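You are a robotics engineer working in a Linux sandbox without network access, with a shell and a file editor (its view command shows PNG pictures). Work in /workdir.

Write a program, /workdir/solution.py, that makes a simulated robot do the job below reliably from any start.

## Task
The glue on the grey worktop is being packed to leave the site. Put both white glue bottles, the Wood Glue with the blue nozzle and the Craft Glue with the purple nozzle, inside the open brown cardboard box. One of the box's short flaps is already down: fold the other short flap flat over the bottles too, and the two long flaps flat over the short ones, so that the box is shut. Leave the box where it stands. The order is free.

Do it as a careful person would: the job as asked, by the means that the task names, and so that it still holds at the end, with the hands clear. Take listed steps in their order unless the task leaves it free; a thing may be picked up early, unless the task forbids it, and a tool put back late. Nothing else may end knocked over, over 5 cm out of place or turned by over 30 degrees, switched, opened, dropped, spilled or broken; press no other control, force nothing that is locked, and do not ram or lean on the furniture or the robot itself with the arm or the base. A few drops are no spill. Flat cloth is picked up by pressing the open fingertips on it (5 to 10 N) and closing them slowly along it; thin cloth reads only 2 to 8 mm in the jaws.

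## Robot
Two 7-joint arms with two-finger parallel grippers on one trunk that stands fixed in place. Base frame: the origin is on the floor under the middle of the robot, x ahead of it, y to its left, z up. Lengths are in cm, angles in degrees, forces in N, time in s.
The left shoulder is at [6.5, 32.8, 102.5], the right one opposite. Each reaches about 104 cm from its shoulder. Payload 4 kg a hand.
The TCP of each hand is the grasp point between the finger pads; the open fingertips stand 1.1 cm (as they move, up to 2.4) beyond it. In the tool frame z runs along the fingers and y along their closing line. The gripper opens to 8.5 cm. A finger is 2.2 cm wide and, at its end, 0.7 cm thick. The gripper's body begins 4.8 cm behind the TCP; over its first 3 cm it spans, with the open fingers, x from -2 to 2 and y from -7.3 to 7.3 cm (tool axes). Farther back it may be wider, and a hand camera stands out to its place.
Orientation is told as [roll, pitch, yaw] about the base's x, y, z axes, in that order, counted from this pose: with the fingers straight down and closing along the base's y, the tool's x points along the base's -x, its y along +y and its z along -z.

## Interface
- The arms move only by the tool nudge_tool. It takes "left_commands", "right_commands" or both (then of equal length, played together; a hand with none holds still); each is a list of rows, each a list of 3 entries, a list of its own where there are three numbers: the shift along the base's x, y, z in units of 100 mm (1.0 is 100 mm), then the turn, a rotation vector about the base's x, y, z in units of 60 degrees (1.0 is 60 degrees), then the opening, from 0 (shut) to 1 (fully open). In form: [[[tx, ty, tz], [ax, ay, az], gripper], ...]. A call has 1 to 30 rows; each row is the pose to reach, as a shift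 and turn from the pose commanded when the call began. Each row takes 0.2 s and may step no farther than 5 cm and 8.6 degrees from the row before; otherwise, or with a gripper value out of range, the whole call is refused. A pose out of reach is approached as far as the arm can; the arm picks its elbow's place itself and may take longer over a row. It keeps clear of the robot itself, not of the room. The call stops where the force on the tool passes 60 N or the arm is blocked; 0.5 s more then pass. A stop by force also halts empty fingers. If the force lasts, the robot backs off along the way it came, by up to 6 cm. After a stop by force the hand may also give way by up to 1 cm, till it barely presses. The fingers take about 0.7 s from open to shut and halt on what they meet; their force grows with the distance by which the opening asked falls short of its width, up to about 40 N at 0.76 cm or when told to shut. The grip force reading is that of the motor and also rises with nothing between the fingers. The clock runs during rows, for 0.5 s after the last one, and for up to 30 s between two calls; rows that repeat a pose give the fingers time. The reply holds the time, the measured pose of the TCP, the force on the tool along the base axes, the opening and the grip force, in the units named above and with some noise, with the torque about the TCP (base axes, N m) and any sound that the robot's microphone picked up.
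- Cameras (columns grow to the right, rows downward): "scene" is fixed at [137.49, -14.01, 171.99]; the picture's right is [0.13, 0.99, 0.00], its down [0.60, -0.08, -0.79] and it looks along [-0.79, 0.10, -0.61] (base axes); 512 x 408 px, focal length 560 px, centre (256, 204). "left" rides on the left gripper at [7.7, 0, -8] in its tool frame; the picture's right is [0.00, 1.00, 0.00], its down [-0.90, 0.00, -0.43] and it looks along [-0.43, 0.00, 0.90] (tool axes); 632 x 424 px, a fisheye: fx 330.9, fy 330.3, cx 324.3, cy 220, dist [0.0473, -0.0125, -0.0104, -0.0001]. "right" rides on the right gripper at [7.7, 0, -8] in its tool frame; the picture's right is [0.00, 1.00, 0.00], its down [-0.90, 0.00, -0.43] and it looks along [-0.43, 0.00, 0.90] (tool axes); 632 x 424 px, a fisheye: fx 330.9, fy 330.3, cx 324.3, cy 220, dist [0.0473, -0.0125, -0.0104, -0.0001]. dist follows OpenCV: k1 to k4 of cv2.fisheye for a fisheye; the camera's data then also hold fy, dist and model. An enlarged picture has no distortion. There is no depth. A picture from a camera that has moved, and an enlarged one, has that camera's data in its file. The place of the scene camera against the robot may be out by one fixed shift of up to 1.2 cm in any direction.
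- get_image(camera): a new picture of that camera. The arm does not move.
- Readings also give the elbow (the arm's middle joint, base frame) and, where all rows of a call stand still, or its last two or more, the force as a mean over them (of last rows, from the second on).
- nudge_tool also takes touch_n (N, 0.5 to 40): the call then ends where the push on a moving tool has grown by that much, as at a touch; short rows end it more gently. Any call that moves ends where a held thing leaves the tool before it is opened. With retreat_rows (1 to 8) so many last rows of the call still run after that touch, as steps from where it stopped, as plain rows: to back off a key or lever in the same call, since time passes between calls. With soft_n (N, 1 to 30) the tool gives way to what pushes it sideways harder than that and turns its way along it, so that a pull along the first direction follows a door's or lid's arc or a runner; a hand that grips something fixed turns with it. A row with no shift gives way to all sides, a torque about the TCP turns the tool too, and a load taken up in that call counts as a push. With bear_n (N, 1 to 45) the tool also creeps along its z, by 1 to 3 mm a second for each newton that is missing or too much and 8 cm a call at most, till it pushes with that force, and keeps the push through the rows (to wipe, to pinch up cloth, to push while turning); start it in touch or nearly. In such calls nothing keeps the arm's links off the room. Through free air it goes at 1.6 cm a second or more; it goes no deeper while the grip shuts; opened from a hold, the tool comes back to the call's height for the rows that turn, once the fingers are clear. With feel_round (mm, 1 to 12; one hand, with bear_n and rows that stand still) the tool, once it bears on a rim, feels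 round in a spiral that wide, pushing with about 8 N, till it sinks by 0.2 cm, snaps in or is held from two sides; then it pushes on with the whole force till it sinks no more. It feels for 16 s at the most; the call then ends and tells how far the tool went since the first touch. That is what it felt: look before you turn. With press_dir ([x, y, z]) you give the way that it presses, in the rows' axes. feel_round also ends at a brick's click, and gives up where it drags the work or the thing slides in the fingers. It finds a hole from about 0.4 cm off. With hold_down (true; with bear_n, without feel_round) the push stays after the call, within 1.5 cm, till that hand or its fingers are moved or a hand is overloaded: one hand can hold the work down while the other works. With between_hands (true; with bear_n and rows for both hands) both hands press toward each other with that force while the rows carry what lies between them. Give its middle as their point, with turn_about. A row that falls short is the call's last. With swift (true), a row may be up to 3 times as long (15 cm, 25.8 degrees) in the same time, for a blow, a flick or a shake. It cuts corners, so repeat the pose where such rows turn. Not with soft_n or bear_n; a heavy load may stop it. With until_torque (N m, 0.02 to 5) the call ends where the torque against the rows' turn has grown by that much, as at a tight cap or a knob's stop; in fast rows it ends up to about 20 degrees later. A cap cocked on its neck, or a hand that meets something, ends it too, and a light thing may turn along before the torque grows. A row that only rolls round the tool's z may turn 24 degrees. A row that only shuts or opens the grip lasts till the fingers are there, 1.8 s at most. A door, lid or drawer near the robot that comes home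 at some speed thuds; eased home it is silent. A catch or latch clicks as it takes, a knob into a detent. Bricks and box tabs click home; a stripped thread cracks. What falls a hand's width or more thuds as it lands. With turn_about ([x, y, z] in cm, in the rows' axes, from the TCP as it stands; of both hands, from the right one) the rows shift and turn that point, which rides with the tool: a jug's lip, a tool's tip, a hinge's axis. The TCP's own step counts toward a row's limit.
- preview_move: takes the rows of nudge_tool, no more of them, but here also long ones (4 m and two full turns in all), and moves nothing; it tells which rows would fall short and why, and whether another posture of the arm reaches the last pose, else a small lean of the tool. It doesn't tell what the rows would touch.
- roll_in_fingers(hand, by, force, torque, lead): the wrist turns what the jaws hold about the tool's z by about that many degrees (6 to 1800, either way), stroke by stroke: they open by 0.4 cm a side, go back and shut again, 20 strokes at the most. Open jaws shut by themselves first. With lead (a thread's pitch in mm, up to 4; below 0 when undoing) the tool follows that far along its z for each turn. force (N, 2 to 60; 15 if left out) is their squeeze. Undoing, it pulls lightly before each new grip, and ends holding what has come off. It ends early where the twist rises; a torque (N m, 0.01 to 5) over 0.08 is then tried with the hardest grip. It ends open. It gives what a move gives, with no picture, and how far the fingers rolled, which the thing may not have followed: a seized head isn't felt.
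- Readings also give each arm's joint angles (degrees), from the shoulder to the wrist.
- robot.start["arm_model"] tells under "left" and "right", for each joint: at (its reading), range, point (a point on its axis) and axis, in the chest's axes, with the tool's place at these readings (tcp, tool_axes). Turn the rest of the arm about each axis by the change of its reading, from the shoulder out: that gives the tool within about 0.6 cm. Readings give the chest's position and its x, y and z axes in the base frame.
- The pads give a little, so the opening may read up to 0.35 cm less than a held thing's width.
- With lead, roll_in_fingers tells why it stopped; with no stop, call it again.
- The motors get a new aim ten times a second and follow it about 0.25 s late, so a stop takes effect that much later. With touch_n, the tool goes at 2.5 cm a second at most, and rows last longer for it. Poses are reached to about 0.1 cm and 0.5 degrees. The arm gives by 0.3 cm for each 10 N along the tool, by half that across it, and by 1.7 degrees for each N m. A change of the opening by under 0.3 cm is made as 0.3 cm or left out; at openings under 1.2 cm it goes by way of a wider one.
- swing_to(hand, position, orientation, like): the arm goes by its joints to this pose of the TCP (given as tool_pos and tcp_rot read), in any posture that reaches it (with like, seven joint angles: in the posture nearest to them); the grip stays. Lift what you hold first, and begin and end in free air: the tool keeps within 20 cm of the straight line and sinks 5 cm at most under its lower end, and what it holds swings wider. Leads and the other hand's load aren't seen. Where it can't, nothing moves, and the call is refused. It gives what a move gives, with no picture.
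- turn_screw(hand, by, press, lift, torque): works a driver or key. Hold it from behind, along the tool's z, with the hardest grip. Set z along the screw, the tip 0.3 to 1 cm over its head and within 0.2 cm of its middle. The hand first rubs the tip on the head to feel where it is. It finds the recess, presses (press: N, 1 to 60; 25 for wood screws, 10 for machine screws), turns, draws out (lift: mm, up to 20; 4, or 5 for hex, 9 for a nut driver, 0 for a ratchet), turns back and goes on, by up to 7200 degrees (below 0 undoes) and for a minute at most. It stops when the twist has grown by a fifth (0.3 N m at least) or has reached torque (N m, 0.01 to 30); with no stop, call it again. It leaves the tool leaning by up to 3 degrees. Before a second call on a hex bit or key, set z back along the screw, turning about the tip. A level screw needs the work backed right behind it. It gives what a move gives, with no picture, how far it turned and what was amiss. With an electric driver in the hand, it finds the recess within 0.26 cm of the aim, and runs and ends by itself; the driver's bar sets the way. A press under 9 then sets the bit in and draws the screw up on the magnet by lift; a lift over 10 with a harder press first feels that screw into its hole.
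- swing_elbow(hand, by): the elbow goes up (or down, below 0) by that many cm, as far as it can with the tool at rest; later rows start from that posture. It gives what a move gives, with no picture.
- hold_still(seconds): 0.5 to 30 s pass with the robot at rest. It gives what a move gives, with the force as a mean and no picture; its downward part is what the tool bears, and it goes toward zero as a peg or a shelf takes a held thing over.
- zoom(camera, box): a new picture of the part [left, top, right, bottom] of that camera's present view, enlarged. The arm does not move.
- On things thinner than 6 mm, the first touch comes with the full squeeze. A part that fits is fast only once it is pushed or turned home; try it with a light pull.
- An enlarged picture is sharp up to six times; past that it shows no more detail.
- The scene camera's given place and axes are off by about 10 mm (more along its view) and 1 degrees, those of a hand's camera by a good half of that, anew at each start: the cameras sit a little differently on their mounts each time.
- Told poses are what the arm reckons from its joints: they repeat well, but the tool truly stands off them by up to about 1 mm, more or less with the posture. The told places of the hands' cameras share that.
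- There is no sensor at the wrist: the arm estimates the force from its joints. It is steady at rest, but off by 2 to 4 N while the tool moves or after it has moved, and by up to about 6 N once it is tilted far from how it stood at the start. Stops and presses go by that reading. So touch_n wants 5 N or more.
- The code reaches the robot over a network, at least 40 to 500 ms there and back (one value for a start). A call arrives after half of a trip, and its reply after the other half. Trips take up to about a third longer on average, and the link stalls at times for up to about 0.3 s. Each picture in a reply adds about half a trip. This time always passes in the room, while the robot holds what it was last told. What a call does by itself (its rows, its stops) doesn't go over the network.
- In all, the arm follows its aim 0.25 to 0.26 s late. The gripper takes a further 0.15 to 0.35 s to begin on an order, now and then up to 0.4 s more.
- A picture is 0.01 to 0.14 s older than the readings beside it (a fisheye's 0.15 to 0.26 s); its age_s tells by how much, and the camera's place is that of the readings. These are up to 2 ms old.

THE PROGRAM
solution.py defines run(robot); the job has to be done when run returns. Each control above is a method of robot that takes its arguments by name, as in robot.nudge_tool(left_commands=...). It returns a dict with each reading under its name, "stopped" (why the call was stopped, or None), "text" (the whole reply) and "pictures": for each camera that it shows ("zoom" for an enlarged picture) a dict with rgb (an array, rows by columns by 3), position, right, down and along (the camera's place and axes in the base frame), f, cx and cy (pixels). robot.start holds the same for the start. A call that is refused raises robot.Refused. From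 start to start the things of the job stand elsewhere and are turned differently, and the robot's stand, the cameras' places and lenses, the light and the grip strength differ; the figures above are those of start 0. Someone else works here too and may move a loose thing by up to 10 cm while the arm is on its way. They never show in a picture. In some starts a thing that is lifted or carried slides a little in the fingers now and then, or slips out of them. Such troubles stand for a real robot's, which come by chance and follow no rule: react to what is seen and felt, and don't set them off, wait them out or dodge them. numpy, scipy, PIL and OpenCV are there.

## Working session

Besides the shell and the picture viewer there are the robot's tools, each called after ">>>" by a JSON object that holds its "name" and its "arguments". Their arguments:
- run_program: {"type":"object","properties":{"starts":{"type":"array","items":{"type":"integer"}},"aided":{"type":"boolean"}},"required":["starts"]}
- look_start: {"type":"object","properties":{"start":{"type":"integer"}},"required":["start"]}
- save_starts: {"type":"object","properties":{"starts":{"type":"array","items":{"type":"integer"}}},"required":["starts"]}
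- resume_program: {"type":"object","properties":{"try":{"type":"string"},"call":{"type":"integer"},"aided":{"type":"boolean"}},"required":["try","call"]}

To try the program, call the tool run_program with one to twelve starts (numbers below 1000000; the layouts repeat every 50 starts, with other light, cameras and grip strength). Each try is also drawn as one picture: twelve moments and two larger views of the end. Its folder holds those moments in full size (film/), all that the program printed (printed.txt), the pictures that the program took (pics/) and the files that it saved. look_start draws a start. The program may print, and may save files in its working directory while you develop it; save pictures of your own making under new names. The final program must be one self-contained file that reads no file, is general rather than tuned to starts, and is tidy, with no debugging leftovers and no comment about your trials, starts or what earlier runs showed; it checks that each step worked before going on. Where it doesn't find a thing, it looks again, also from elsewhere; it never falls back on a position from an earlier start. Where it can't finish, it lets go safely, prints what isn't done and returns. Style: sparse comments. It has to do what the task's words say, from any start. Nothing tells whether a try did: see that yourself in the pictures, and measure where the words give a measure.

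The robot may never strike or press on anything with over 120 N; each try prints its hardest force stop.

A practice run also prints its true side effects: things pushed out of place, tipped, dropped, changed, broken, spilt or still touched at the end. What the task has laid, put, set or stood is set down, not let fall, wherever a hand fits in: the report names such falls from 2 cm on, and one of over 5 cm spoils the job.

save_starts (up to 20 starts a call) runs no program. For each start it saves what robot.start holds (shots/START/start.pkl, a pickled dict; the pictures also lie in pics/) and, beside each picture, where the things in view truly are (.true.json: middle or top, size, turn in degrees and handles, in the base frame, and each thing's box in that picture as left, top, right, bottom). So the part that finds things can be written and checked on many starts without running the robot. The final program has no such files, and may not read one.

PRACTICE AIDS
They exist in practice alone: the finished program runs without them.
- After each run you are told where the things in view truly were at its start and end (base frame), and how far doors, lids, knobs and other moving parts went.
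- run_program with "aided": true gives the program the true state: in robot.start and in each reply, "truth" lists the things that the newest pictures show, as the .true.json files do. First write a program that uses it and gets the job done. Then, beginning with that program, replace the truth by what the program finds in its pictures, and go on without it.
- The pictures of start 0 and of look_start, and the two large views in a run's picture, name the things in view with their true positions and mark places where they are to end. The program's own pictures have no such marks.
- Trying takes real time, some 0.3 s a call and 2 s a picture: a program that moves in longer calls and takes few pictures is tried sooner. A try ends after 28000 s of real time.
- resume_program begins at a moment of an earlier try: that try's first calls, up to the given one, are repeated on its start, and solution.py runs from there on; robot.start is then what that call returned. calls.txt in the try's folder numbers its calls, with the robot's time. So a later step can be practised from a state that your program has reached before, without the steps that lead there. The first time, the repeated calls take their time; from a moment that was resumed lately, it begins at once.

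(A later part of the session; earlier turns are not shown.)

View /workdir/runs/020_start127/film.png

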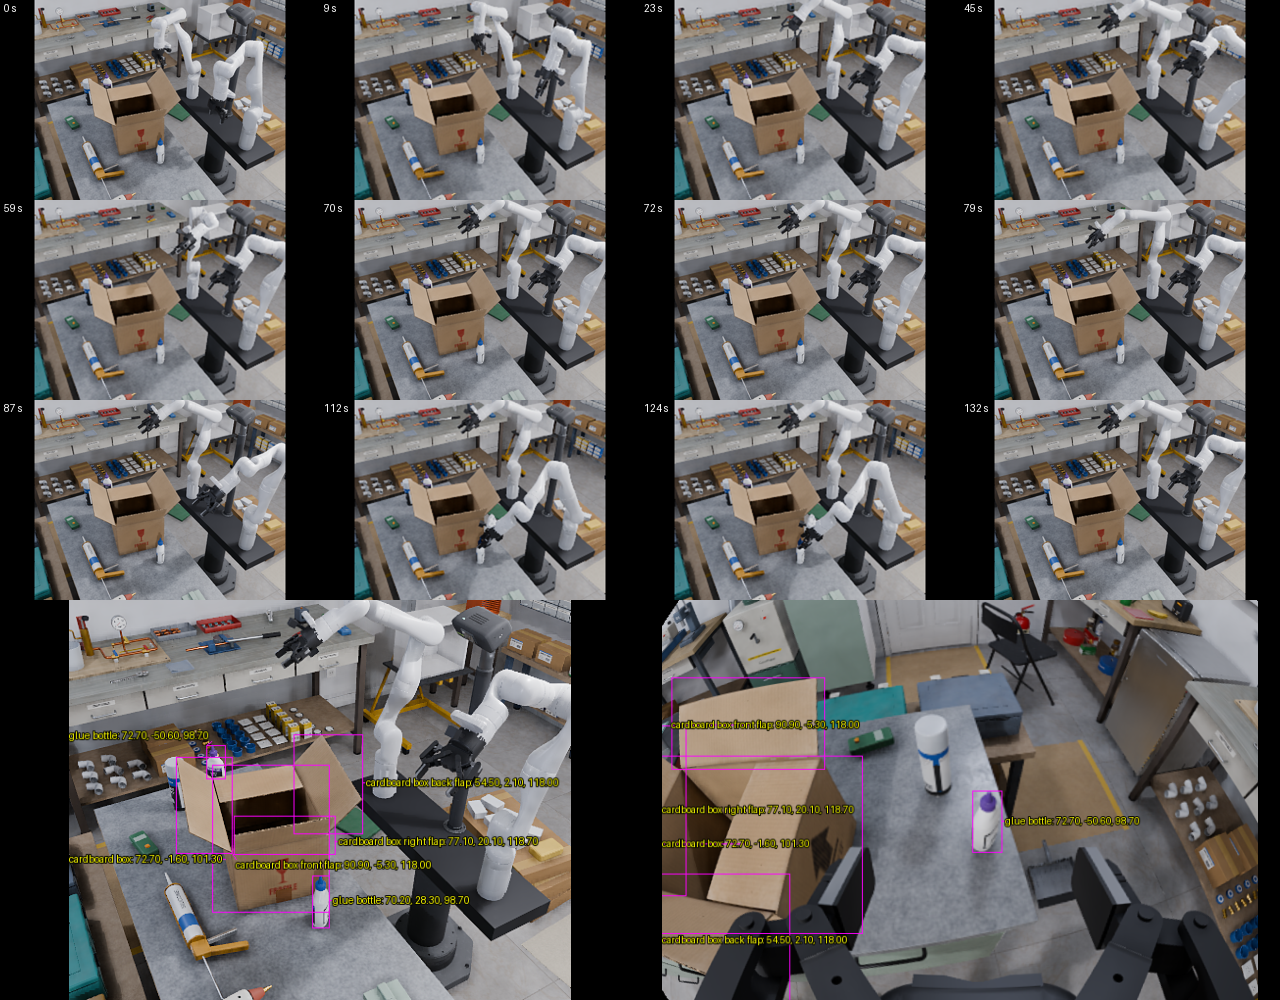

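View /workdir/runs/020_start231/film.png

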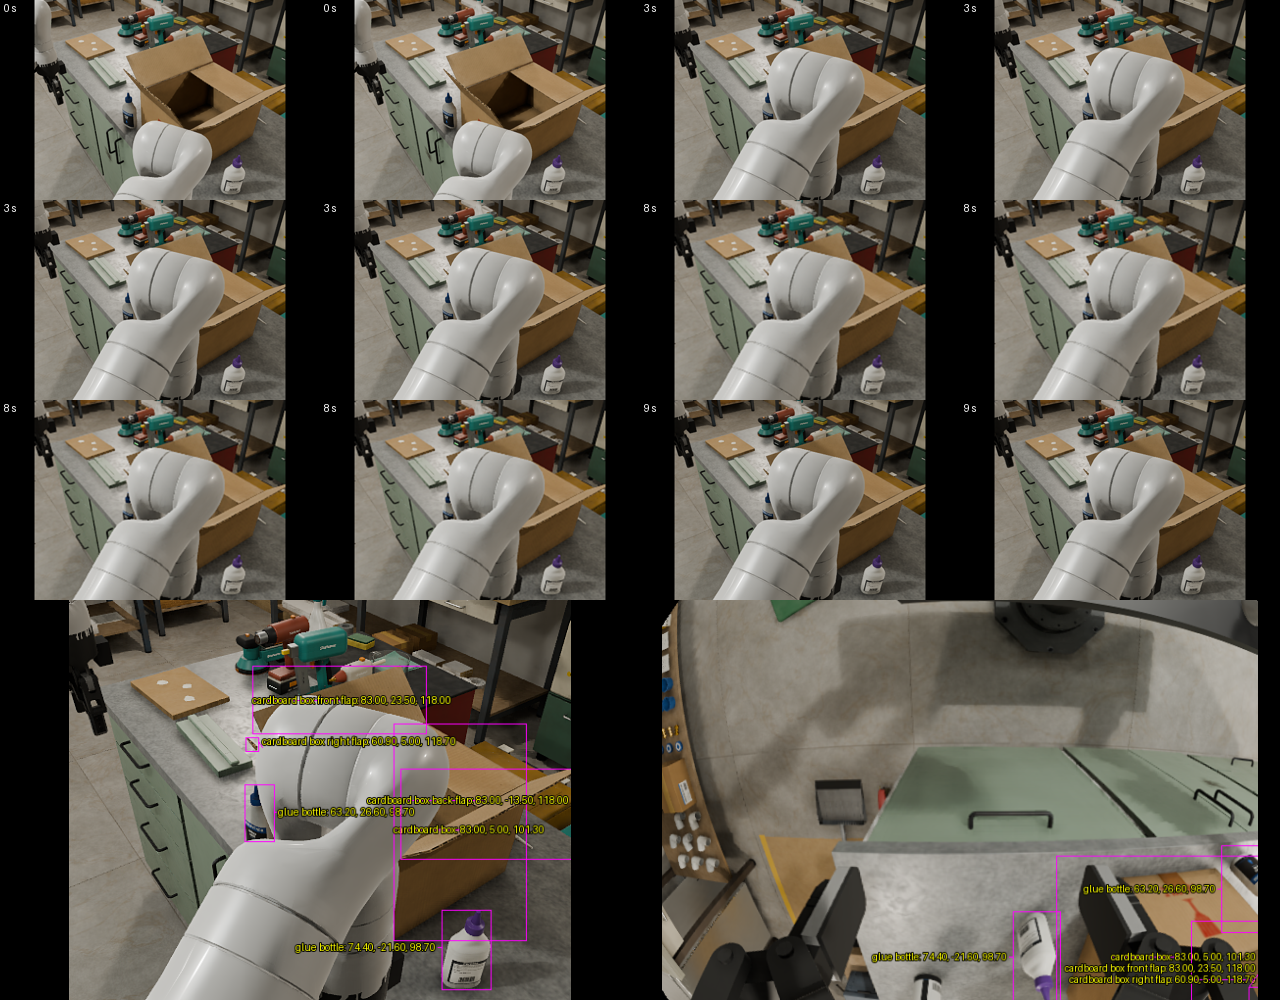

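```bash
cd /workdir/dev; wc -l p*.py; cat p5_job.py
```

```text
   379 p1_model.py
   535 p2_plan.py
   234 p3_caps.py
    50 p3_truth.py
   260 p3_view.py
   140 p4_robot.py
   548 p5_job.py
  2146 total


# ---------------------------------------------------------------- the job

VIEW_ANGLES = ((32, 0), (45, 40), (45, -40), (15, 0))  # from straight down, and to the side
AROUND_BOX = [(u, v) for u in (-32, 0, 32) for v in (-27, 0, 27) if u or v]


class Job:
    def __init__(self, robot):
        self.hands = Hands(robot)
        self.eyes = Eyes(self.hands)
        self.arms = self.hands.arms
        self.rng = np.random.default_rng(1)
        self.bottles = {}
        self.unsure, self.unseen = set(BOTTLES), set()
        self.evidence, self.drags, self.surveyed = {}, dict.fromkeys(BOTTLES, 0), []

    @property
    def box(self):
        return self.eyes.box

    def packed(self, name):
        bottle = self.bottles.get(name)
        return bottle is not None and self.box.holds(np.array([bottle.at(4.0), bottle.cap])).all()

    def world(self, arm, without=None):
        capsules = [(np.array([0, 0, 60.0]), np.array([0, 0, 220.0]), 6.0)]
        capsules += [c for other in self.arms if other is not arm for c in other.capsules()]
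        capsules += [c for name, bottle in self.bottles.items() if name != without for c in bottle.capsules()]
        return World(self.box, capsules, self.eyes.worktop)

    # ------------------------------------------------------------ getting about

    def ready_pose(self, arm):
        heading = arm.side * max(arm.side * heading_of(self.box.origin - arm.shoulder) + 35, 12)
        return np.r_[(arm.shoulder + 42 * level(heading))[:2], WORKTOP + 49, heading, 58, 0]

    def unfold(self, arm):
        for q in plan_unfolding(arm, self.world(arm), self.ready_pose(arm), self.rng):
            self.hands.swing(arm, q)

    def travel(self, arm, goal):
        keys = plan_transit(arm, self.world(arm), goal, self.rng)
        if keys is not None:
            self.hands.must_play(arm, keys[1:])
        return keys is not None

    def rest(self, *arms):
        """Back to the ready pose, with the elbow up."""
        for arm in arms:
            goal = self.ready_pose(arm)
            if gaps_to(arm.pose, goal, 4.0, 10.0) < 1:
                continue
            for _ in range(4):
                if self.travel(arm, goal):
                    break
                self.hands.play(arm, shifted(backed(arm.pose, 3.0), 2 * UP), touch_n=8)
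            else:
                raise Trouble(f"{arm.hand} arm: no clear way back")
            with suppress(Trouble):
                self.make_roomy(arm)

    def make_roomy(self, arm):
        roomy = arm.roomy_posture(arm.pose)
        off = np.degrees(np.abs(roomy - arm.q).max())
        sunk = np.subtract(*arm.forward(np.array([roomy, arm.q]))[2][:, 3, 2])
        if sunk > 10:
            self.hands.call("swing_elbow", hand=arm.hand, by=float(sunk))
        if off > 60:
            self.unfold(arm)
        elif off > 20:
            self.hands.swing(arm, roomy)

    def reach(self, arm, goal):
        """Goes there with the other arm at rest, if need be by way of the ready pose."""
        self.rest(*(other for other in self.arms if other is not arm))
        if self.travel(arm, goal):
            return True
        self.rest(arm)
        return self.travel(arm, goal)

    def go(self, arm, goal):
        if not self.reach(arm, goal):
            raise Trouble(f"{arm.hand} arm: no clear way")

    def look(self, arms, target, distance, **wish):
        """Views of the target, by whichever of these arms gets the best; none where neither gets any."""
        plans = [(*plan_view(arm, self.world(arm), target, self.rng, distance, **wish), arm) for arm in arms]
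        poses, _, arm = min(plans, key=lambda plan: plan[1])
        views = []
        for pose in poses:
            if not self.reach(arm, pose):
                return []
            views.append(self.eyes.take(arm))
        return views

    # ------------------------------------------------------------ knowing the box

    def find_box(self):
        for arm in self.arms:
            self.hands.play(arm, shifted(arm.pose, 11 * UP))
        if self.eyes.find_box([self.eyes.take()]):
            return
        for arm in self.arms:
            self.hands.must_play(arm, shifted(arm.pose, 8 * UP))
            self.hands.must_play(arm, pose_of(arm.pose[:3], axes_of(np.r_[0, 0, 0, -35 * arm.side, 50, 180]), arm.pose))
            if self.eyes.find_box([self.eyes.take(), self.eyes.take(arm)]):
                return
        raise Trouble("the box was not found")

    def views_of_box(self):
        views = []
        for arm in self.arms:
            for distance, pitch, aside, roll in ((56, 42, -25, 0), (50, 28, 0, 35), (52, 45, 15, -35)):
                views += self.look([arm], self.box.place(0.0, 0.0, 20.0), distance, pitch=pitch,
                                   aside=arm.side * aside, roll=arm.side * roll)
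        self.rest(*self.arms)
        return views + [self.eyes.take()]

    def measure_box(self):
        for _ in range(3):
            views = self.views_of_box()
            if self.eyes.calibrate(views):
                return views
            self.eyes.mounts.update({camera: np.zeros(6) for camera in CAMERAS})
            self.eyes.find_box(views[::-1])
        raise Trouble("the views of the box do not agree")

    def check_box(self, *views):
        return self.eyes.follow_box([self.eyes.take(), *views])

    def review_box(self):
        self.rest(*self.arms)
        self.check_box()
        if self.eyes.doubted:
            self.eyes.settle_box(self.views_of_box()[::-1])

    # ------------------------------------------------------------ knowing the bottles

    def survey(self):
        """Maps the worktop round the box, as far as it has not been seen."""
        for place in self.box.place(*np.transpose(AROUND_BOX), 0.0):
            if self.eyes.worktop.unseen(place) and not any(np.linalg.norm(place - p) < 5 for p in self.surveyed):
                self.surveyed.append(place)
                views = self.look(self.arms, place, 46, pitch=25, baseline=5.0)
                if views:
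                    self.eyes.map_worktop(views, self.bottles.values())
        self.rest(*self.arms)

    def hunting_places(self):
        inside = [(11, 7), (11, -7), (-3, 7), (-3, -7), (-13, 0)]
        farther = 58 * level(np.arange(0.0, 360, 45))[:, :2]
        places = self.box.place(*np.vstack([inside, AROUND_BOX, farther]).T, 8.0)
        return places[np.linalg.norm(places[:, :2], axis=1) < 110]

    def locate(self, name):
        """Confirms a bottle's place from close by, hunting round and inside the box if need be."""
        last = self.bottles[name].cap if name in self.bottles else self.box.origin
        leads = [(-np.linalg.norm(place - last) / 100, place) for place in self.hunting_places()]
        leads += [(0.6, last)] if name in self.bottles else []
        scene, looked = self.eyes.take(), []
        for _ in range(28):
            leads += [(score, bottle.cap) for score, bottle in sightings(name, [scene], self.box)[:2]]
            visits = np.array([sum(np.linalg.norm((place - p)[:2]) < 8 for p in looked) for _, place in leads])
            best = np.argmax([score for score, _ in leads] - 0.5 * visits)
            looked.append(np.maximum(leads[best][1], [-np.inf, -np.inf, WORKTOP + 5]))
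            pitch, aside = VIEW_ANGLES[visits[best] % len(VIEW_ANGLES)]
            views = self.look(self.arms, looked[-1], 38, pitch=pitch, aside=aside, baseline=5.0)
            scene = self.eyes.take()
            self.eyes.follow_box([scene, *views])
            found = sightings(name, views, self.box)[:2]
            if found and found[0][0] > 1.0 - 0.15 * visits[best]:
                self.bottles[name], self.evidence[name] = found[0][1], views
                self.eyes.map_worktop(views, self.bottles.values())
                return True
            leads += [(score, bottle.cap) for score, bottle in found]
        return False

    def find_bottles(self):
        for name in sorted(self.unsure):
            if not self.locate(name):
                self.unseen.add(name)
                # one that fell into the box and shows nowhere is taken to lie under the folded flap
                if not self.packed(name):
                    self.bottles.pop(name, None)
            self.unsure.remove(name)

    def glance(self, name, arm, expected):
        """Checks with the hand's camera that a bottle is where it is expected, and refines its place."""
        view = self.eyes.take(arm)
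        views = [view] if expected.standing() else self.evidence[name] + [view]
        seen = next((bottle for _, bottle in sightings(name, views, self.box)
                     if np.linalg.norm(bottle.cap - expected.cap) < 2.0
                     and angle_between(bottle.axis, expected.axis) < 30), None)
        if not expected.standing():
            seen = None if missing(name, expected, view, self.box) else seen or expected
        if seen is None:
            self.unsure.add(name)
        else:
            self.bottles[name], self.evidence[name] = seen, views
        return seen

    # ------------------------------------------------------------ planning the bottles' ways

    def arms_near(self, bottle):
        return [arm for arm in self.arms if np.linalg.norm(bottle.cap - arm.shoulder) < 104] or self.arms

    def arms_for_box(self):
        reaches = [np.linalg.norm(self.box.opening() - arm.shoulder) for arm in self.arms]
        return [arm for arm, reach in zip(self.arms, reaches) if reach < min(reaches) + 12]

    def carries(self, name, bottle, extra=(), **options):
        return [Carry(arm, self.world(arm, name).plus(extra), bottle, flip=flip, **options)
                for arm in self.arms_near(bottle) for flip in ([False] if bottle.standing() else [False, True])]

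    def free_spots(self, name, arms, shared=False):
        """Spots where one of these arms, or each, could easily take the bottle; the nearest and easiest first."""
        bottle, box, worktop = self.bottles[name], self.box, self.eyes.worktop
        grid = np.arange(-100.0, 101, 3)
        spots = np.stack(np.broadcast_arrays(grid[:, None], grid, WORKTOP + CAP_HEIGHT), -1).reshape(-1, 3)
        spots = spots[worktop.free(spots) & (np.abs(box.local(spots)[:, :2]) > BOX_HALF + 5).any(1)]
        efforts = np.full((len(arms), len(spots)), np.inf)
        for arm, effort in zip(arms, efforts):
            near = np.linalg.norm(spots - arm.shoulder, axis=1) < 94
            if near.any():
                effort[near] = grasp_effort(arm, self.world(arm, name), spots[near], (42, 70) if shared else (30, 42))
        effort = efforts.max(0) if shared else efforts.min(0)
        effort += np.linalg.norm((spots - bottle.cap)[:, :2], axis=1) / 5
        effort += (np.maximum(16 - worktop.from_edge(spots), 0) / 6) ** 2
        chosen = []
        while np.isfinite(effort).any() and len(chosen) < 8:
            chosen.append(spots[np.argmin(effort)])
            effort[np.linalg.norm(spots - chosen[-1], axis=1) < 6.5] = np.inf
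        return [box.local(spot)[:2] for spot in chosen]

    def routes_via(self, name, spots, *later):
        """Routes into the box on which the bottle is first stood at one of these spots, then at the later ones."""
        routes = []
        for spot in spots:
            route, bottle = [], self.bottles[name]
            for stop in (spot, *later, None):
                route.append(best_of(self.carries(name, bottle, favoured=stop, into_box=stop is None), self.rng, 600))
                bottle = route[-1].delivered()
                if route[-1].fault >= 1:
                    break
            if route[0].fault < 1:
                routes.append(route)
            if max(plan.fault for plan in route) < 0.8:
                break
        return routes

    def plan_standing(self, name):
        """The first move for a standing bottle: into the box, to a better spot, or toward the other arm."""
        route = [best_of(self.carries(name, self.bottles[name]), self.rng, 1200)]
        if route[0].fault > 0.9 or route[0].cost > 12:
            self.survey()
            spots = self.free_spots(name, self.arms_for_box())
            route = min([route] + self.routes_via(name, spots), key=difficulty)
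            if spots and difficulty(route) > 12:
                last = min(spots, key=lambda spot: np.linalg.norm(self.box.place(*spot, 0.0)))
                shared = self.free_spots(name, self.arms, shared=True)
                route = min([route] + self.routes_via(name, shared, last), key=difficulty)
        return route[0] if difficulty(route) < 1e3 else None

    def plan_fallen(self, name):
        """The way to stand a fallen bottle up or, where that is awkward, to draw it to a better place."""
        bottle, move = self.bottles[name], None
        nearest = min(self.arms, key=lambda arm: np.linalg.norm(bottle.cap - arm.shoulder))
        for arms in (self.arms_for_box(), [nearest]):
            routes = self.routes_via(name, self.free_spots(name, arms))
            move = min(routes, key=difficulty)[0] if routes else move
            if move and move.fault < 0.8:
                return move
        if self.drags[name] == 1 and not move:
            self.survey()
        if self.drags[name] < (1 if move else 5) and self.box.support(bottle.at(7.0)) == WORKTOP:
            drag = best_of([Drag(arm, self.world(arm, name), bottle) for arm in self.arms_near(bottle)], self.rng)
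            if drag.fault < 1:
                return drag
        return move

    def plan_pair(self, direct):
        """The first bottle's way into the box, chosen to leave room for the second."""
        options = []
        for first, second in (list(direct), list(direct)[::-1]):
            like = direct[first]
            for favoured in ((-2, -8), (-2, 8), (13, -8), (13, 8)):
                plan = Carry(like.arm, like.world, like.bottle, np.array(favoured))
                if plan.solve(self.rng, 450):
                    beside_it = self.carries(second, self.bottles[second], plan.delivered().capsules())
                    then = best_of(beside_it, self.rng, 450)
                    plan.favoured = plan.values[2:4].copy()
                    if plan.solve(self.rng, 0):
                        options.append((plan.cost + rank(then), first, plan))
            if options and min(option[0] for option in options) < 9:
                break
        return min(options, key=lambda option: option[0])[1:] if options else None

    def plan_next(self, names):
        """Which bottle to move next and how, or None."""
        direct = {}
        for name in names:
            move = (self.plan_standing if self.bottles[name].standing() else self.plan_fallen)(name)
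            if isinstance(move, Carry) and move.into_box:
                direct[name] = move
            elif move:
                return name, move
        choice = self.plan_pair(direct) if len(direct) > 1 else None
        return choice or min(direct.items(), key=lambda item: item[1].cost, default=None)

    # ------------------------------------------------------------ moving the bottles

    def close_in(self, name, plan):
        """Brings the open hand round the bottle, looking on the way; False if things have moved."""
        arm = plan.arm
        self.hands.grip(arm, plan.open_width)
        self.go(arm, backed(plan.path()[0], plan.STANDOFF))
        if not self.check_box():
            return False
        for distance in (4.5, 0.0, 0.0):
            seen = self.glance(name, arm, plan.bottle)
            if seen is None:
                self.hands.must_play(arm, backed(plan.path()[0], plan.STANDOFF))
                return False
            plan.bottle = seen
            goal = backed(plan.path()[0], distance)
            if gaps_to(arm.pose, goal, 0.3, 4.0) > 1:
                self.hands.must_play(arm, goal, cm=1.5, **({} if plan.by_cap else {"touch_n": 10}))
        return True

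    def replan(self, name, plan, keep=False, blocked=False):
        """The key poses for the rest of the way, from the arm's posture as it is now."""
        arm, held = plan.arm, plan.bottle_at(plan.arm.pose)
        plan.world = self.world(arm, name).plus([(held.at(-2.5), held.at(-2.0), 2.0)] if blocked else [])
        plan.bottle, plan.holding = held, arm.pose
        if not (keep and plan.solve(self.rng, 0)) and not plan.solve(self.rng, 1200):
            raise Trouble(f"no way on with the {name}")
        return list(plan.path()[1:])

    def carry(self, name, plan, trail):
        """Takes the held bottle to just over its place; gives the height at which it will touch down."""
        arm, hands = plan.arm, self.hands
        keys, slide, stops = self.replan(name, plan, keep=True), 0.0, 0
        while len(keys) > 1:
            goal = shifted(keys[0], slide * UP)
            stop = hands.play(arm, goal, cm=1.5, degrees=3.0, **({"touch_n": 12} if len(keys) < 4 else {}))
            if stop:
                hands.call("hold_still", seconds=1.0)
            if not hands.holding(arm):
                return None
            if arm.width < plan.least_width:
                if len(trail) == 1:
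                    raise Trouble(f"the {name} was gripped badly")
                slide = 2.5
            if stop and gaps_to(arm.pose, goal, 1.5, 4.0) > 1:
                stops += 1
            else:
                trail.append(arm.pose)
                keys.pop(0)
            if stops > 4:
                raise Trouble(f"the {name} met something on its way")
            blocked = stop and stops in (2, 4)
            if blocked or plan.into_box and len(keys) > 2 and not self.check_box(self.eyes.take(arm)):
                keys = self.replan(name, plan, blocked=blocked)
        return keys[0][2] + slide

    def fetch(self, name, plan):
        arm, hands = plan.arm, self.hands
        if not self.close_in(name, plan):
            return
        hands.grip(arm, 0.0)
        trail = [arm.pose]
        try:
            height = self.carry(name, plan, trail)
        except Trouble:
            height = trail[0][2]
            hands.play(arm, trail[:0:-1] or arm.pose, cm=1.5, degrees=3.0)
        set_down = hands.holding(arm)
        if set_down:
            hands.lower(arm, height, 3.0)
        self.bottles[name], self.evidence[name] = plan.bottle_at(arm.pose), []
        hands.grip(arm, plan.open_width)
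        if set_down:
            hands.must_play(arm, backed(arm.pose, 6.0), cm=1.5)
        if not set_down or self.glance(name, arm, self.bottles[name]) is None:
            self.expect_fall(name)

    def let_go(self):
        """Sets down whatever a hand still holds."""
        for arm in filter(self.hands.holding, self.arms):
            self.hands.lower(arm, self.box.support(arm.pose[:3]) + CAP_HEIGHT, CAP_HEIGHT - 3)
            self.hands.grip(arm, FULL_OPENING)
            self.hands.play(arm, backed(arm.pose, 6.0), cm=1.5, touch_n=10)

    def expect_fall(self, name):
        """The bottle is somewhere below where it was last held, and may have hit the other."""
        middle = self.bottles[name].at(7.0)
        self.bottles[name] = Bottle([*middle[:2], self.box.support(middle) + CAP_HEIGHT])
        self.unsure |= {other for other, bottle in self.bottles.items()
                        if other == name or not self.packed(other) and np.linalg.norm((bottle.cap - middle)[:2]) < 30}

    def drag(self, name, plan):
        arm, hands = plan.arm, self.hands
        hands.grip(arm, 0.0)
        self.go(arm, plan.path()[0])
        if not self.check_box() or self.glance(name, arm, plan.bottle) is None:
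            return
        plan.bottle = self.bottles[name]
        _, over, first, last, _ = plan.path()
        hands.must_play(arm, over, cm=1.5, touch_n=10)
        hands.lower(arm, first[2], 2.0)
        hands.play(arm, np.r_[last[:2], arm.pose[2], last[3:]], cm=0.8, bear_n=8, press_dir=[0, 0, -1])
        self.bottles[name] = Bottle(plan.bottle.cap + (arm.pose - first)[:3] * [1, 1, 0], plan.bottle.axis)
        self.unsure.add(name)
        self.drags[name] += 1
        hands.must_play(arm, np.r_[arm.pose[:2], over[2] + 2, arm.pose[3:]])

    def pack(self):
        setbacks = 0
        for _ in range(30):
            try:
                self.let_go()
                self.review_box()
                self.find_bottles()
                names = [name for name in self.bottles if not self.packed(name)]
                if not names:
                    return
                self.clear_opening(range(3))
                self.rest(*self.arms)
                choice = self.plan_next(names)
                if choice is None:
                    raise Trouble(f"no way found for the {' or the '.join(names)}")
                (self.drag if isinstance(choice[1], Drag) else self.fetch)(*choice)
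            except Trouble:
                setbacks += 1
                if setbacks > 6:
                    raise
                self.unsure |= {name for name in self.bottles if not self.packed(name)}

    # ------------------------------------------------------------ flaps

    def strokes(self, flap, last, fingers=(0,), box=None):
        plans = []
        for arm in self.arms:
            world = self.world(arm)
            world.box = box or world.box
            plans += [Stroke(arm, world, flap, last, finger) for finger in fingers]
        return best_of(plans, self.rng, 1200)

    def plan_fold(self, flap):
        """The next stroke toward getting this flap flat."""
        whole, angle = self.strokes(flap, FLAT), self.box.angles[flap]
        if whole.cost < 3.5 and whole.fault < 1 or angle < -50:
            return whole
        part = self.strokes(flap, min(-20.0, angle - 30), (0, 1, -1))
        best = min(whole, part, key=rank)
        if flap == 0 and rank(best) > 4.5:
            for other in (1, 2):
                if self.box.angles[other] < WIDE_OPEN - 5:
                    easier = self.strokes(0, part.last, (0, 1, -1), self.box.with_angle(other, WIDE_OPEN))
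                    if rank(easier) < 0.75 * rank(best):
                        opener = self.strokes(other, WIDE_OPEN)
                        if opener.fault < 1:
                            return opener
        return best

    def push(self, stroke):
        """Makes the stroke and looks at what it did."""
        if stroke.fault >= 1:
            raise Trouble(f"no way found to turn the {FLAP_NAMES[stroke.flap]}")
        arm, hands, poses = stroke.arm, self.hands, stroke.path()
        hands.grip(arm, stroke.width)
        self.go(arm, poses[0])
        if not self.check_box(self.eyes.take(arm)):
            return
        if stroke.last > FLAT:
            hands.must_play(arm, poses[1:], cm=1.2)
        else:
            hands.must_play(arm, np.vstack([poses[1:-3], shifted(poses[-2], UP)]), cm=1.2)
            hands.lower(arm, poses[-2, 2], 1.0)
            hands.must_play(arm, shifted(arm.pose, 4 * UP))
        self.eyes.box = self.box.with_angle(stroke.flap, stroke.last)
        self.check_box(*self.look([arm], self.box.place(0.0, 0.0, 22.0), 50, pitch=42))

    def clear_opening(self, flaps):
        """Opens again any of these flaps that has been knocked in."""
        for flap in flaps:
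            if self.box.angles[flap] < 0:
                self.rest(*self.arms)
                self.push(self.strokes(flap, 35.0, (0, 1, -1)))

    def open_flaps(self):
        """The flaps still to fold, in order: the short one, then the nearer long one."""
        longs = sorted((1, 2), key=lambda flap: np.linalg.norm(self.box.flap_frame(flap, np.float64(0))[0][:2]))
        return [flap for flap in [0] + longs if not self.box.flat(flap)]

    def shut(self):
        setbacks = 0
        for _ in range(16):
            try:
                self.review_box()
                flaps = self.open_flaps()
                if not flaps:
                    return
                if flaps[0] == 0:
                    self.clear_opening((1, 2))
                self.push(self.plan_fold(flaps[0]))
            except Trouble:
                setbacks += 1
                if setbacks > 4:
                    raise

    # ------------------------------------------------------------ the whole

    def work(self):
        self.find_box()
        for arm in self.arms:
            self.unfold(arm)
        views = self.measure_box()
        for name in BOTTLES:
            self.bottles.update((name, bottle) for _, bottle in sightings(name, views, self.box)[:1])
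        self.pack()
        if all(map(self.packed, BOTTLES)):
            self.shut()

    def withdraw(self):
        if self.box is not None:
            self.let_go()
            self.rest(*self.arms)

    def left_undone(self):
        if self.box is None:
            return ["nothing is packed"]
        return ([f"the {name} is not in the box" for name in BOTTLES if not self.packed(name)]
                + [f"the {name} could not be seen" for name in sorted(self.unseen)]
                + [f"the {FLAP_NAMES[flap]} is not folded flat" for flap in self.open_flaps()])


def run(robot):
    job = Job(robot)
    for stage in (job.work, job.withdraw):
        try:
            stage()
        except (Trouble, ArithmeticError, LookupError, ValueError, cv2.error) as trouble:
            print(f"Stopped: {trouble}.")
    undone = job.left_undone()
    print("Not done: " + "; ".join(undone) + "." if undone else "Both bottles are in the box and it is shut.")
```

```bash
cd /workdir/dev; cat p1_model.py p4_robot.py
```

```text
"""Packs the two glue bottles into the cardboard box and folds its flaps shut.

Lengths are in cm and angles in degrees. A tool pose is [x, y, z, heading, tilt, roll]:
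tilt 0 points the fingers down, roll 0 keeps the hand camera on top.
"""
from contextlib import suppress
from itertools import product

import cv2
import numpy as np
from scipy import ndimage
from scipy.spatial.transform import Rotation

HANDS = ("left", "right")
CAMERAS = HANDS + ("scene",)
UP = np.array([0.0, 0.0, 1.0])
FINGERS_DOWN = np.diag([-1.0, 1.0, -1.0])
FULL_OPENING = 8.5
WRIST_BACK = 30.95
STRETCH = 71.1  # farthest that a wrist gets from its shoulder

WORKTOP = 90.0
CARD = 0.34
BOX_HALF = np.array([18.84, 13.83])
BOX_HEIGHT = 22.7
BOX_FLOOR = 0.6
# direction from the box's middle, hinge distance, hinge height, half width, length
FLAPS = np.array([[0, 18.7, 22.7, 13.13, 13.7], [90, 13.7, 23.13, 18.53, 13.6],
                  [-90, 13.7, 23.13, 18.53, 13.6], [180, 18.7, 22.7, 13.13, 13.7]])
FLAP_NAMES = ("short flap", "first long flap", "second long flap", "folded short flap")
FLAT, WIDE_OPEN, FULLY_OPEN = -90.0, 58.0, 60.0

CAP_HEIGHT = 14.0
CAP_RADIUS = 1.45
BOTTLE_HALF = np.array([3.3, 2.1])


class Trouble(Exception):
    """A step could not be done."""


# ---------------------------------------------------------------- geometry

def unit(v):
    return v / np.maximum(np.linalg.norm(v, axis=-1, keepdims=True), 1e-9)


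def dot(a, b):
    return (a * b).sum(-1)


def wrap(angle):
    return (angle + 180.0) % 360.0 - 180.0


def ramp(value, zero, one):
    return np.clip((value - zero) / (one - zero), 0, 1)


def level(heading):
    a = np.radians(heading)
    return np.stack([np.cos(a), np.sin(a), np.zeros_like(a)], -1)


def heading_of(v):
    return np.degrees(np.arctan2(v[..., 1], v[..., 0]))


def angle_between(a, b):
    return np.degrees(np.arccos(np.clip(dot(unit(a), unit(b)), -1, 1)))


def axes_of(pose):
    """The tool's axes, as columns."""
    a, t, r = (np.radians(pose[..., i]) for i in (3, 4, 5))
    ca, sa, ct, st = np.cos(a), np.sin(a), np.cos(t), np.sin(t)
    cr, sr = np.cos(r)[..., None], np.sin(r)[..., None]
    top = np.stack([ct * ca, ct * sa, st], -1)
    side = np.stack([sa, -ca, np.zeros_like(a)], -1)
    along = np.stack([st * ca, st * sa, -ct], -1)
    return np.stack([cr * top + sr * side, cr * side - sr * top, along], -1)


def pose_of(position, axes, near=None):
    """The pose with these axes; of the ways to write it, the one closest to `near`."""
    pose = np.r_[position, heading_of(axes[:, 2]), angle_between(axes[:, 2], -UP), 0.0]
    if near is not None and pose[4] < 3:
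        pose[3:5] = near[3], pose[4] * np.cos(np.radians(pose[3] - near[3]))
    plain = axes_of(pose)
    pose[5] = np.degrees(np.arctan2(axes[:, 0] @ plain[:, 1], axes[:, 0] @ plain[:, 0]))
    if near is None:
        return pose
    ways = np.array([pose, np.r_[position, pose[3] + 180, -pose[4], pose[5] + 180]])
    ways[:, 3:] = near[3:] + wrap(ways[:, 3:] - near[3:])
    return ways[np.argmin(np.abs(ways - near).sum(1))]


def shifted(pose, by):
    return pose + np.concatenate([by, np.zeros_like(by)], -1)


def backed(pose, by):
    return shifted(pose, -by * axes_of(pose)[..., 2])


def between(keys, counts):
    """Poses along straight legs between key poses, the first key left out."""
    legs = []
    for k, n in enumerate(counts):
        f = (np.arange(1, n + 1) / n)[:, None]
        legs.append(keys[..., k, None, :] * (1 - f) + keys[..., k + 1, None, :] * f)
    return np.concatenate(legs, -2)


def leg_lengths(keys, cm, degrees):
    axes = Rotation.from_matrix(axes_of(keys))
    step = np.diff(keys, axis=0)
    turn = np.maximum(np.degrees((axes[1:] * axes[:-1].inv()).magnitude()),
                      0.6 * np.abs(step[:, 3:]).max(1))
    return np.maximum(np.linalg.norm(step[:, :3], axis=1) / cm, turn / degrees)


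def gaps_to(pose, others, cm, degrees):
    """How far other poses are from a pose, in units of that shift or that turn."""
    turns = Rotation.from_matrix(axes_of(others) @ axes_of(pose).T).magnitude()
    return np.maximum(np.linalg.norm((others - pose)[..., :3], axis=-1) / cm, np.degrees(turns) / degrees)


def finely(keys, cm=1.5, degrees=3.0):
    return between(keys, np.maximum(np.ceil(leg_lengths(keys, cm, degrees)), 1).astype(int))


# ---------------------------------------------------------------- the robot

def fingertip(width):
    return 2.4 - 1.3 * (width / FULL_OPENING) ** 2.5


def hand_spheres(width):
    """Rows of x, y, z, radius in the tool frame; the first four are the finger pads."""
    k, tip = width / FULL_OPENING, fingertip(width)
    joint = np.array([1.8 + 4.3 * k, tip - 4.9])
    knuckle = np.array([4.8 + 0.9 * k ** 0.5, -6.3 - 2.2 * k])
    paired = [(0, width / 2 + 0.25, tip - 1.0, 1.1), (0, width / 2 + 0.25, tip - 2.6, 1.15),
              (0, *joint, 1.4), (0, *(joint + knuckle) / 2, 1.35), (0, *knuckle, 1.35),
              (0, 1.0 + 0.25 * width, -4.6, 1.9), (0, 2.0, -7.2, 2.3),
              (5.9, 2.8, -15.2, 2.1), (-3.8, 1.2, -9.2, 1.9)]
    rows = [(x, s * y, z, r) for x, y, z, r in paired for s in (1, -1)]
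    rows += [(8.0, 0, -9.8, 1.9), (5.3, 0, -11.3, 1.3), (-3.8, 0, -11.0, 1.9), (0, 0, -11.6, 4.0)]
    rows += [(0, 0, z, 3.9) for z in (-14.8, -18, -21.3, -24.6)]
    return np.array(rows + [(0, 0, -28, 4.5), (0, 0, -WRIST_BACK, 5.0)])


class Arm:
    def __init__(self, start, hand):
        model = start["arm_model"][hand]
        chest, origin = np.array(start["chest axes"]).T, np.array(start["chest position"])
        self.hand = hand
        self.side = 1 if hand == "left" else -1
        self.points = np.array(model["point"]) @ chest.T + origin
        self.joint_axes = unit(np.array(model["axis"]) @ chest.T)
        self.zero = np.radians(model["at"])
        self.range = np.radians(model["range"])
        self.tcp = chest @ model["tcp"] + origin
        self.tool = self.told_axes(start)
        self.shoulder = np.r_[self.points[0, :2], self.points[1, 2]]
        self.cross = np.array([np.cross(np.eye(3), a) for a in self.joint_axes])
        self.pose = None
        self.read(start)

    def told_axes(self, reply):
        told = Rotation.from_euler("xyz", reply[self.hand + "_tcp_rot"], degrees=True)
        return told.as_matrix() @ FINGERS_DOWN

    def read(self, reply):
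        self.q = np.radians(reply[self.hand + "_joint angles"])
        self.pose = pose_of(np.array(reply[self.hand + "_tool_pos"]), self.told_axes(reply), self.pose)
        self.width = float(np.clip(reply[self.hand + "_gripper_width"], 0, FULL_OPENING))

    def forward(self, q):
        """TCP, tool axes, joint points and joint axes for rows of joint angles."""
        n = len(q)
        sin, versin = np.sin(q - self.zero), 1 - np.cos(q - self.zero)
        turns = (np.eye(3) + sin[..., None, None] * self.cross
                 + versin[..., None, None] * (self.cross @ self.cross))
        points, axes = np.empty((n, 7, 3)), np.empty((n, 7, 3))
        points[:, 0], axes[:, 0], turn = self.points[0], self.joint_axes[0], turns[:, 0]
        for i in range(1, 7):
            flat = turn.reshape(-1, 3)
            points[:, i] = points[:, i - 1] + (flat @ (self.points[i] - self.points[i - 1])).reshape(n, 3)
            axes[:, i] = (flat @ self.joint_axes[i]).reshape(n, 3)
            turn = turn @ turns[:, i]
        return points[:, 6] + turn @ (self.tcp - self.points[6]), turn @ self.tool, points, axes

    def step(self, q, position, axes):
        """The least joint motion toward a pose, which is how the arm itself moves."""
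        tcp, now, points, joint_axes = self.forward(q)
        spin = axes @ now.transpose(0, 2, 1)
        spin = spin[:, [2, 0, 1], [1, 2, 0]] - spin[:, [1, 2, 0], [2, 0, 1]]
        error = np.concatenate([position - tcp, 15 * spin], 1)
        jac = np.concatenate([np.cross(joint_axes, tcp[:, None] - points), 30 * joint_axes], 2)
        move = (jac @ np.linalg.solve(jac.transpose(0, 2, 1) @ jac + 2 * np.eye(6), error[..., None]))[..., 0]
        return q + move / np.maximum(1, np.abs(move).max(1, keepdims=True) / 0.5), points[:, 3], error

    def follow(self, q, poses):
        """Joint angles and elbow places along each of a batch of paths."""
        axes = axes_of(poses)
        q = np.broadcast_to(q, (len(poses), 7))
        joints, elbows = [], []
        for t in range(poses.shape[1]):
            q, elbow, _ = self.step(q, poses[:, t, :3], axes[:, t])
            joints.append(q)
            elbows.append(elbow)
        return np.stack(joints, 1), np.stack(elbows[1:] + [self.forward(q)[2][:, 3]], 1)

    def roomy_posture(self, pose):
        """The elbow-up posture for a pose that leaves the joints most room."""
        q = np.random.default_rng(0).uniform(*self.range.T, (200, 7)) * 0.6
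        for _ in range(40):
            q, elbow, error = self.step(q, pose[:3], axes_of(pose)[None])
            q = np.clip(q, *self.range.T)
        outward = self.side * np.cross(level(pose[3]), elbow - self.shoulder)[:, 2]
        cost = ((q ** 2 * [1, 0, 1, 0, 1, 0, 0.3]).sum(1) + ((outward - 3) / 15) ** 2
                - 0.1 * elbow[:, 2] + 10 * np.linalg.norm(error, axis=1))
        return q[np.argmin(cost)]

    def spheres(self):
        """The arm as it hides things from a camera."""
        points = self.forward(self.q[None])[2][0]
        hand = hand_spheres(self.width)
        hand[:, :3] = self.pose[:3] + hand[:, :3] @ axes_of(self.pose).T
        links = between(np.array([self.shoulder, points[3], points[5]]), [10, 10])
        return np.vstack([hand + [0, 0, 0, 0.3], np.c_[links, np.full(len(links), 6.5)]])

    def capsules(self):
        tcp, axes, points, _ = (v[0] for v in self.forward(self.q[None]))
        return [(self.shoulder, points[3], 7.0), (points[3], points[5], 7.0),
                (points[5], tcp - 5 * axes[:, 2], 10.0)]


# ---------------------------------------------------------------- the things

class Box:
    def __init__(self, x, y, yaw, angles=(30.0, 45.0, 45.0, FLAT)):
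        self.origin = np.array([x, y, WORKTOP])
        self.yaw = yaw
        self.angles = np.array(angles, float)
        self.axes = np.column_stack([level(yaw), level(yaw + 90), UP])
        self._slabs = None

    def values(self):
        return np.r_[self.origin[:2], self.yaw, self.angles]

    def with_angle(self, flap, angle):
        other = Box(*self.values()[:3], self.angles)
        other.angles[flap] = angle
        return other

    def flat(self, flap):
        return self.angles[flap] < FLAT + 4

    def local(self, points):
        return (points - self.origin) @ self.axes

    def place(self, u, v, height):
        return self.origin + np.stack(np.broadcast_arrays(u, v, height), -1) @ self.axes.T

    def opening(self):
        return self.place((FLAPS[3, 4] - FLAPS[3, 1] + BOX_HALF[0]) / 2, 0.0, BOX_HEIGHT)

    def holds(self, points):
        local = self.local(points)
        return (np.abs(local[..., :2]) < BOX_HALF).all(-1) & (local[..., 2] < BOX_HEIGHT - 2)

    def support(self, points):
        """The height of what lies under the points: worktop, box bottom or folded flap."""
        u, v, height = np.moveaxis(self.local(points), -1, 0)
        over_box = (np.abs(u) < BOX_HALF[0]) & (np.abs(v) < BOX_HALF[1])
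        over_flap = (height > BOX_HEIGHT) & (u < FLAPS[3, 4] - FLAPS[3, 1] + 1)
        return WORKTOP + over_box * np.where(over_flap, BOX_HEIGHT + CARD, BOX_FLOOR)

    def flap_frame(self, flap, angle):
        """Middle of the hinge, and the directions along it, up the flap and out of its outer face."""
        direction, distance, height = FLAPS[flap, :3]
        out, a = level(self.yaw + direction), np.radians(angle)[..., None]
        return (self.origin + distance * out + height * UP, np.cross(UP, out),
                out * np.sin(a) + UP * np.cos(a), out * np.cos(a) - UP * np.sin(a))

    def slabs(self):
        """Middles, axes and half sizes of the four flaps and of the body."""
        if self._slabs is None:
            hinges, along, up, out = np.stack([self.flap_frame(f, self.angles[f]) for f in range(4)], 1)
            halves = np.c_[FLAPS[:, 3], FLAPS[:, 4] / 2, [CARD / 2] * 4]
            self._slabs = (np.vstack([hinges + up * FLAPS[:, 4:] / 2, self.origin + BOX_HEIGHT / 2 * UP]),
                           np.concatenate([np.stack([along, up, out], -1), self.axes[None]]),
                           np.vstack([halves, [*BOX_HALF, BOX_HEIGHT / 2]]))
        return self._slabs

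    def first_hit(self, eye, rays, skip=None):
        """How far each ray goes before it meets a flap, a wall or the bottom."""
        middles, frames, halves = self.slabs()
        start = np.einsum("ki,kij->kj", eye - middles, frames)
        way = np.einsum("...i,kij->...kj", rays, frames)
        way = np.where(np.abs(way) < 1e-9, 1e-9, way)
        entry, leave = (-np.sign(way) * halves - start) / way, (np.sign(way) * halves - start) / way
        first, last = entry.max(-1), leave.min(-1)
        meets = (first < last) & (last > 0)
        through_top = (first[..., 4] < 0) | (first[..., 4] == entry[..., 4, 2])
        first[..., 4] = np.where(through_top, last[..., 4], first[..., 4])
        return np.where(meets & (np.arange(5) != skip), first, 1e4).min(-1)

    def flap_distance(self, flap, x, y, z, angle):
        direction, distance, height, half, length = FLAPS[flap].tolist()
        c, s = level(self.yaw + direction)[:2].tolist()
        x, y = x - float(self.origin[0]), y - float(self.origin[1])
        out, z = c * x + s * y - distance, z - (WORKTOP + height)
        a = np.radians(angle).astype(x.dtype)
        radial, normal = out * np.sin(a) + z * np.cos(a), out * np.cos(a) - z * np.sin(a)
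        radial = np.maximum(np.abs(radial - length / 2) - length / 2, 0)
        beside = np.maximum(np.abs(c * y - s * x) - half, 0)
        return np.sqrt(radial * radial + normal * normal + beside * beside) - CARD / 2

    def distance(self, x, y, z, skip=None):
        c, s = self.axes[:2, 0].tolist()
        dx, dy = x - float(self.origin[0]), y - float(self.origin[1])
        u = np.abs(c * dx + s * dy) - float(FLAPS[0, 1])
        v = np.abs(c * dy - s * dx) - float(FLAPS[1, 1])
        inside = np.minimum(np.maximum(u, v), 0)
        u, v, above = np.maximum(u, 0), np.maximum(v, 0), np.maximum(z - (WORKTOP + BOX_HEIGHT + 0.3), 0)
        nearest = np.sqrt(u * u + v * v + inside * inside + above * above) - CARD / 2
        for flap in range(4):
            if flap != skip:
                nearest = np.minimum(nearest, self.flap_distance(flap, x, y, z, self.angles[flap]))
        return nearest


class Bottle:
    """A bottle by the middle of its cap and the direction in which its nozzle points."""

    def __init__(self, cap, axis=UP):
        self.cap, self.axis = np.array(cap, float), unit(np.array(axis, float))

    def at(self, height):
        return self.cap + (height - CAP_HEIGHT) * self.axis

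    def standing(self):
        return self.axis[2] > 0.85

    def capsules(self):
        return [(self.at(2.5), self.at(9.0), 3.3), (self.at(12.0), self.at(16.2), 1.6)]

    def spheres(self):
        a = unit(np.cross(self.axis, UP if abs(self.axis[2]) < 0.7 else level(0.0)))
        b = np.cross(self.axis, a)
        rim = [np.r_[self.at(1.2) + 1.9 * d, 1.6] for d in (a, b, -a, -b)]
        return np.array(rim + [np.r_[self.at(h), r] for h, r in ((3.3, 3.3), (6.3, 3.3), (9.2, 3.2), (16.2, 1.3))])


class World:
    """What a moving arm has to keep clear of."""

    def __init__(self, box, capsules=(), worktop=None):
        self.box, self.capsules, self.worktop = box, list(capsules), worktop

    def plus(self, capsules):
        return World(self.box, self.capsules + list(capsules), self.worktop)

    def distance(self, points, skip=None):
        """For points laid out as [..., xyz, n]; the worktop itself is left out."""
        x, y, z = (np.ascontiguousarray(points[..., i, :], np.float32) for i in range(3))
        nearest = self.box.distance(x, y, z, skip)
        for a, b, radius in self.capsules:
            low, high = (np.minimum(a, b) - radius - 9).tolist(), (np.maximum(a, b) + radius + 9).tolist()
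            near = np.nonzero((x > low[0]) & (x < high[0]) & (y > low[1]) & (y < high[1]) & (z < high[2]))
            p = np.stack([x[near], y[near], z[near]], -1) - a
            p -= np.clip(p @ (b - a) / ((b - a) @ (b - a)), 0, 1)[:, None] * (b - a)
            nearest[near] = np.minimum(nearest[near], np.sqrt(np.einsum("ij,ij->i", p, p)) - radius)
        return nearest


# ---------------------------------------------------------------- hands and eyes

class Hands:
    """The robot's controls, with the arms' state kept up to date."""

    def __init__(self, robot):
        self.robot = robot
        self.arms = [Arm(robot.start, hand) for hand in HANDS]
        self.asked = dict.fromkeys(HANDS, 1.0)

    def call(self, control, **arguments):
        try:
            reply = getattr(self.robot, control)(**arguments)
        except self.robot.Refused as refusal:
            raise Trouble(f"{control} was refused: {refusal}")
        for arm in self.arms:
            arm.read(reply)
        return reply

    def play(self, arm, keys, cm=3.0, degrees=6.0, **options):
        """Moves through the key poses and settles; gives why the arm stopped, or None."""
        poses, lags = finely(np.vstack([arm.pose, keys]), cm, degrees), 0
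        while len(poses):
            part = np.array_split(poses, (len(poses) + 28) // 29)[0]
            part, poses = np.vstack([part, part[-1]]), poses[len(part):]
            shifts = (part - arm.pose)[:, :3] / 10
            turns = Rotation.from_matrix(axes_of(part) @ axes_of(arm.pose).T).as_rotvec(degrees=True) / 60
            rows = [[shift, turn, self.asked[arm.hand]] for shift, turn in zip(shifts.tolist(), turns.tolist())]
            stop = self.call("nudge_tool", **{arm.hand + "_commands": rows}, **options)["stopped"]
            gaps = gaps_to(arm.pose, part, 1.0, 2.5)
            arm.pose = pose_of(arm.pose[:3], axes_of(arm.pose), part[np.argmin(gaps)])
            lags += gaps[-1] > 1
            if stop or lags > 2 or gaps[-1] > 1 and "bear_n" in options:
                return stop or "it fell short"
            if gaps[-1] > 1:
                poses = finely(np.vstack([arm.pose, part[np.argmin(gaps):-1], poses]), cm, degrees)
        return None

    def must_play(self, arm, keys, **options):
        stop = self.play(arm, keys, **options)
        if stop:
            raise Trouble(f"{arm.hand} arm: {stop}")

    def lower(self, arm, height, beyond):
        """Straight down to a touch that is expected at this height."""
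        goal = np.r_[arm.pose[:2], height - beyond, arm.pose[3:]]
        for _ in range(4):
            before = arm.pose[2]
            self.play(arm, goal, cm=0.2, touch_n=5)
            # a stop well above that height may be no more than a waver of the force reading
            if arm.pose[2] < height + 0.8 or before - arm.pose[2] < 0.4:
                return

    def grip(self, arm, width):
        self.asked[arm.hand] = width / FULL_OPENING
        if abs(width - arm.width) > 0.2:
            self.call("nudge_tool", **{arm.hand + "_commands": [[[0, 0, 0], [0, 0, 0], self.asked[arm.hand]]] * 2})

    def holding(self, arm):
        return self.asked[arm.hand] == 0 and arm.width > 0.4

    def swing(self, arm, q):
        """Goes by the joints, in steps short enough to stay on the straight way."""
        steps = int(np.degrees(np.abs(q - arm.q).max()) / 70) + 1
        for like in between(np.array([arm.q, q]), [steps]):
            tcp, axes = (v[0] for v in arm.forward(like[None])[:2])
            told = Rotation.from_matrix(axes @ FINGERS_DOWN).as_euler("xyz", degrees=True)
            stop = self.call("swing_to", hand=arm.hand, position=tcp.tolist(), orientation=told.tolist(),
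                             like=np.degrees(like).tolist())["stopped"]
            arm.pose = pose_of(arm.pose[:3], axes_of(arm.pose))
            if stop:
                raise Trouble(f"{arm.hand} arm: {stop}")


class Eyes:
    """The cameras, and what they have shown of the box and the worktop."""
    SAME_BOX = np.array([0.7, 0.7, 2, 5, 5, 5, 5])

    def __init__(self, hands):
        self.hands = hands
        self.mounts = {camera: np.zeros(6) for camera in CAMERAS}
        self.box, self.worktop = None, Worktop()
        self.doubted, self.false_alarms = None, [np.zeros(7)]

    def take(self, arm=None):
        camera = arm.hand if arm else "scene"
        picture = self.hands.robot.get_image(camera=camera)["pictures"][camera]
        spheres = np.vstack([other.spheres() for other in self.hands.arms])
        apart = np.linalg.norm(spheres[:, :3] - picture["position"], axis=1) > spheres[:, 3] + 1.5
        return View(picture, camera, self.mounts, spheres[apart])

    def find_box(self, views):
        share, box = search_box(views, Box(0, 0, 0), (55, 0), 70, np.arange(0, 360, 10.0), ["scene"])
        if share > 0.45:
            self.box = box
        return share > 0.45

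    def calibrate(self, views):
        """Fits the box and the cameras' mounts together; tells whether every view agrees."""
        self.box = fit_box(views, self.box, np.array([4, 4, 4, 1, 1, 1, 0.1]), (30, 20, 14, 9, 6, 4, 3, 3), CAMERAS)
        return all(found > 0.45 * expected - 8 for found, expected in (agreement([view], self.box) for view in views))

    def map_worktop(self, pair, bottles):
        known = World(self.box, [capsule for bottle in bottles for capsule in bottle.capsules()])
        self.worktop.add(stereo_points(*pair, self.box, bottles), known)

    def follow_box(self, views):
        """Keeps the box up to date; tells whether it and its flaps were where they were thought to be."""
        before = self.box
        expected = agreement(views, before)[1]
        covered = before.flat(0) and before.angles[1:3].min() < -45

        def consider(box):
            box = fit_box(views, box, np.array([1, 1, 2, 0.01 if covered else 3, 3, 3, 0.01]), (9, 6, 4, 3))
            if merit(views, box) > merit(views, self.box) + 5 + 0.04 * expected:
                self.box = box

        consider(before)
        if agreement(views, self.box)[0] < 0.65 * expected:
            consider(search_box(views, before, before.origin, 14, before.yaw + np.arange(-30, 31, 6.0))[1] or before)
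        for flap in (1, 2) if covered else (0, 1, 2):
            angles = np.r_[self.box.angles[flap], np.arange(FLAT, FULLY_OPEN + 1, 2.5)]
            merits = sum(flap_merits(view, self.box, flap, angles) for view in views)
            if merits.max() > merits[0] + 7 + 2 * len(views):
                self.box = self.box.with_angle(flap, angles[np.argmax(merits)])
        if (np.abs(self.box.values() - before.values() - self.false_alarms) < self.SAME_BOX).all(1).any():
            self.box = before
        else:
            self.doubted = self.doubted or before
        return self.box is before

    def settle_box(self, views):
        """Decides from many views whether a change that a few of them showed is real."""
        before, change = self.doubted, self.box.values() - self.doubted.values()
        self.box = max(before, self.box, key=lambda box: merit(views, box))
        self.follow_box(views)
        if (np.abs(self.box.values() - before.values()) < self.SAME_BOX).all():
            self.false_alarms.append(change)
        self.doubted = None
```

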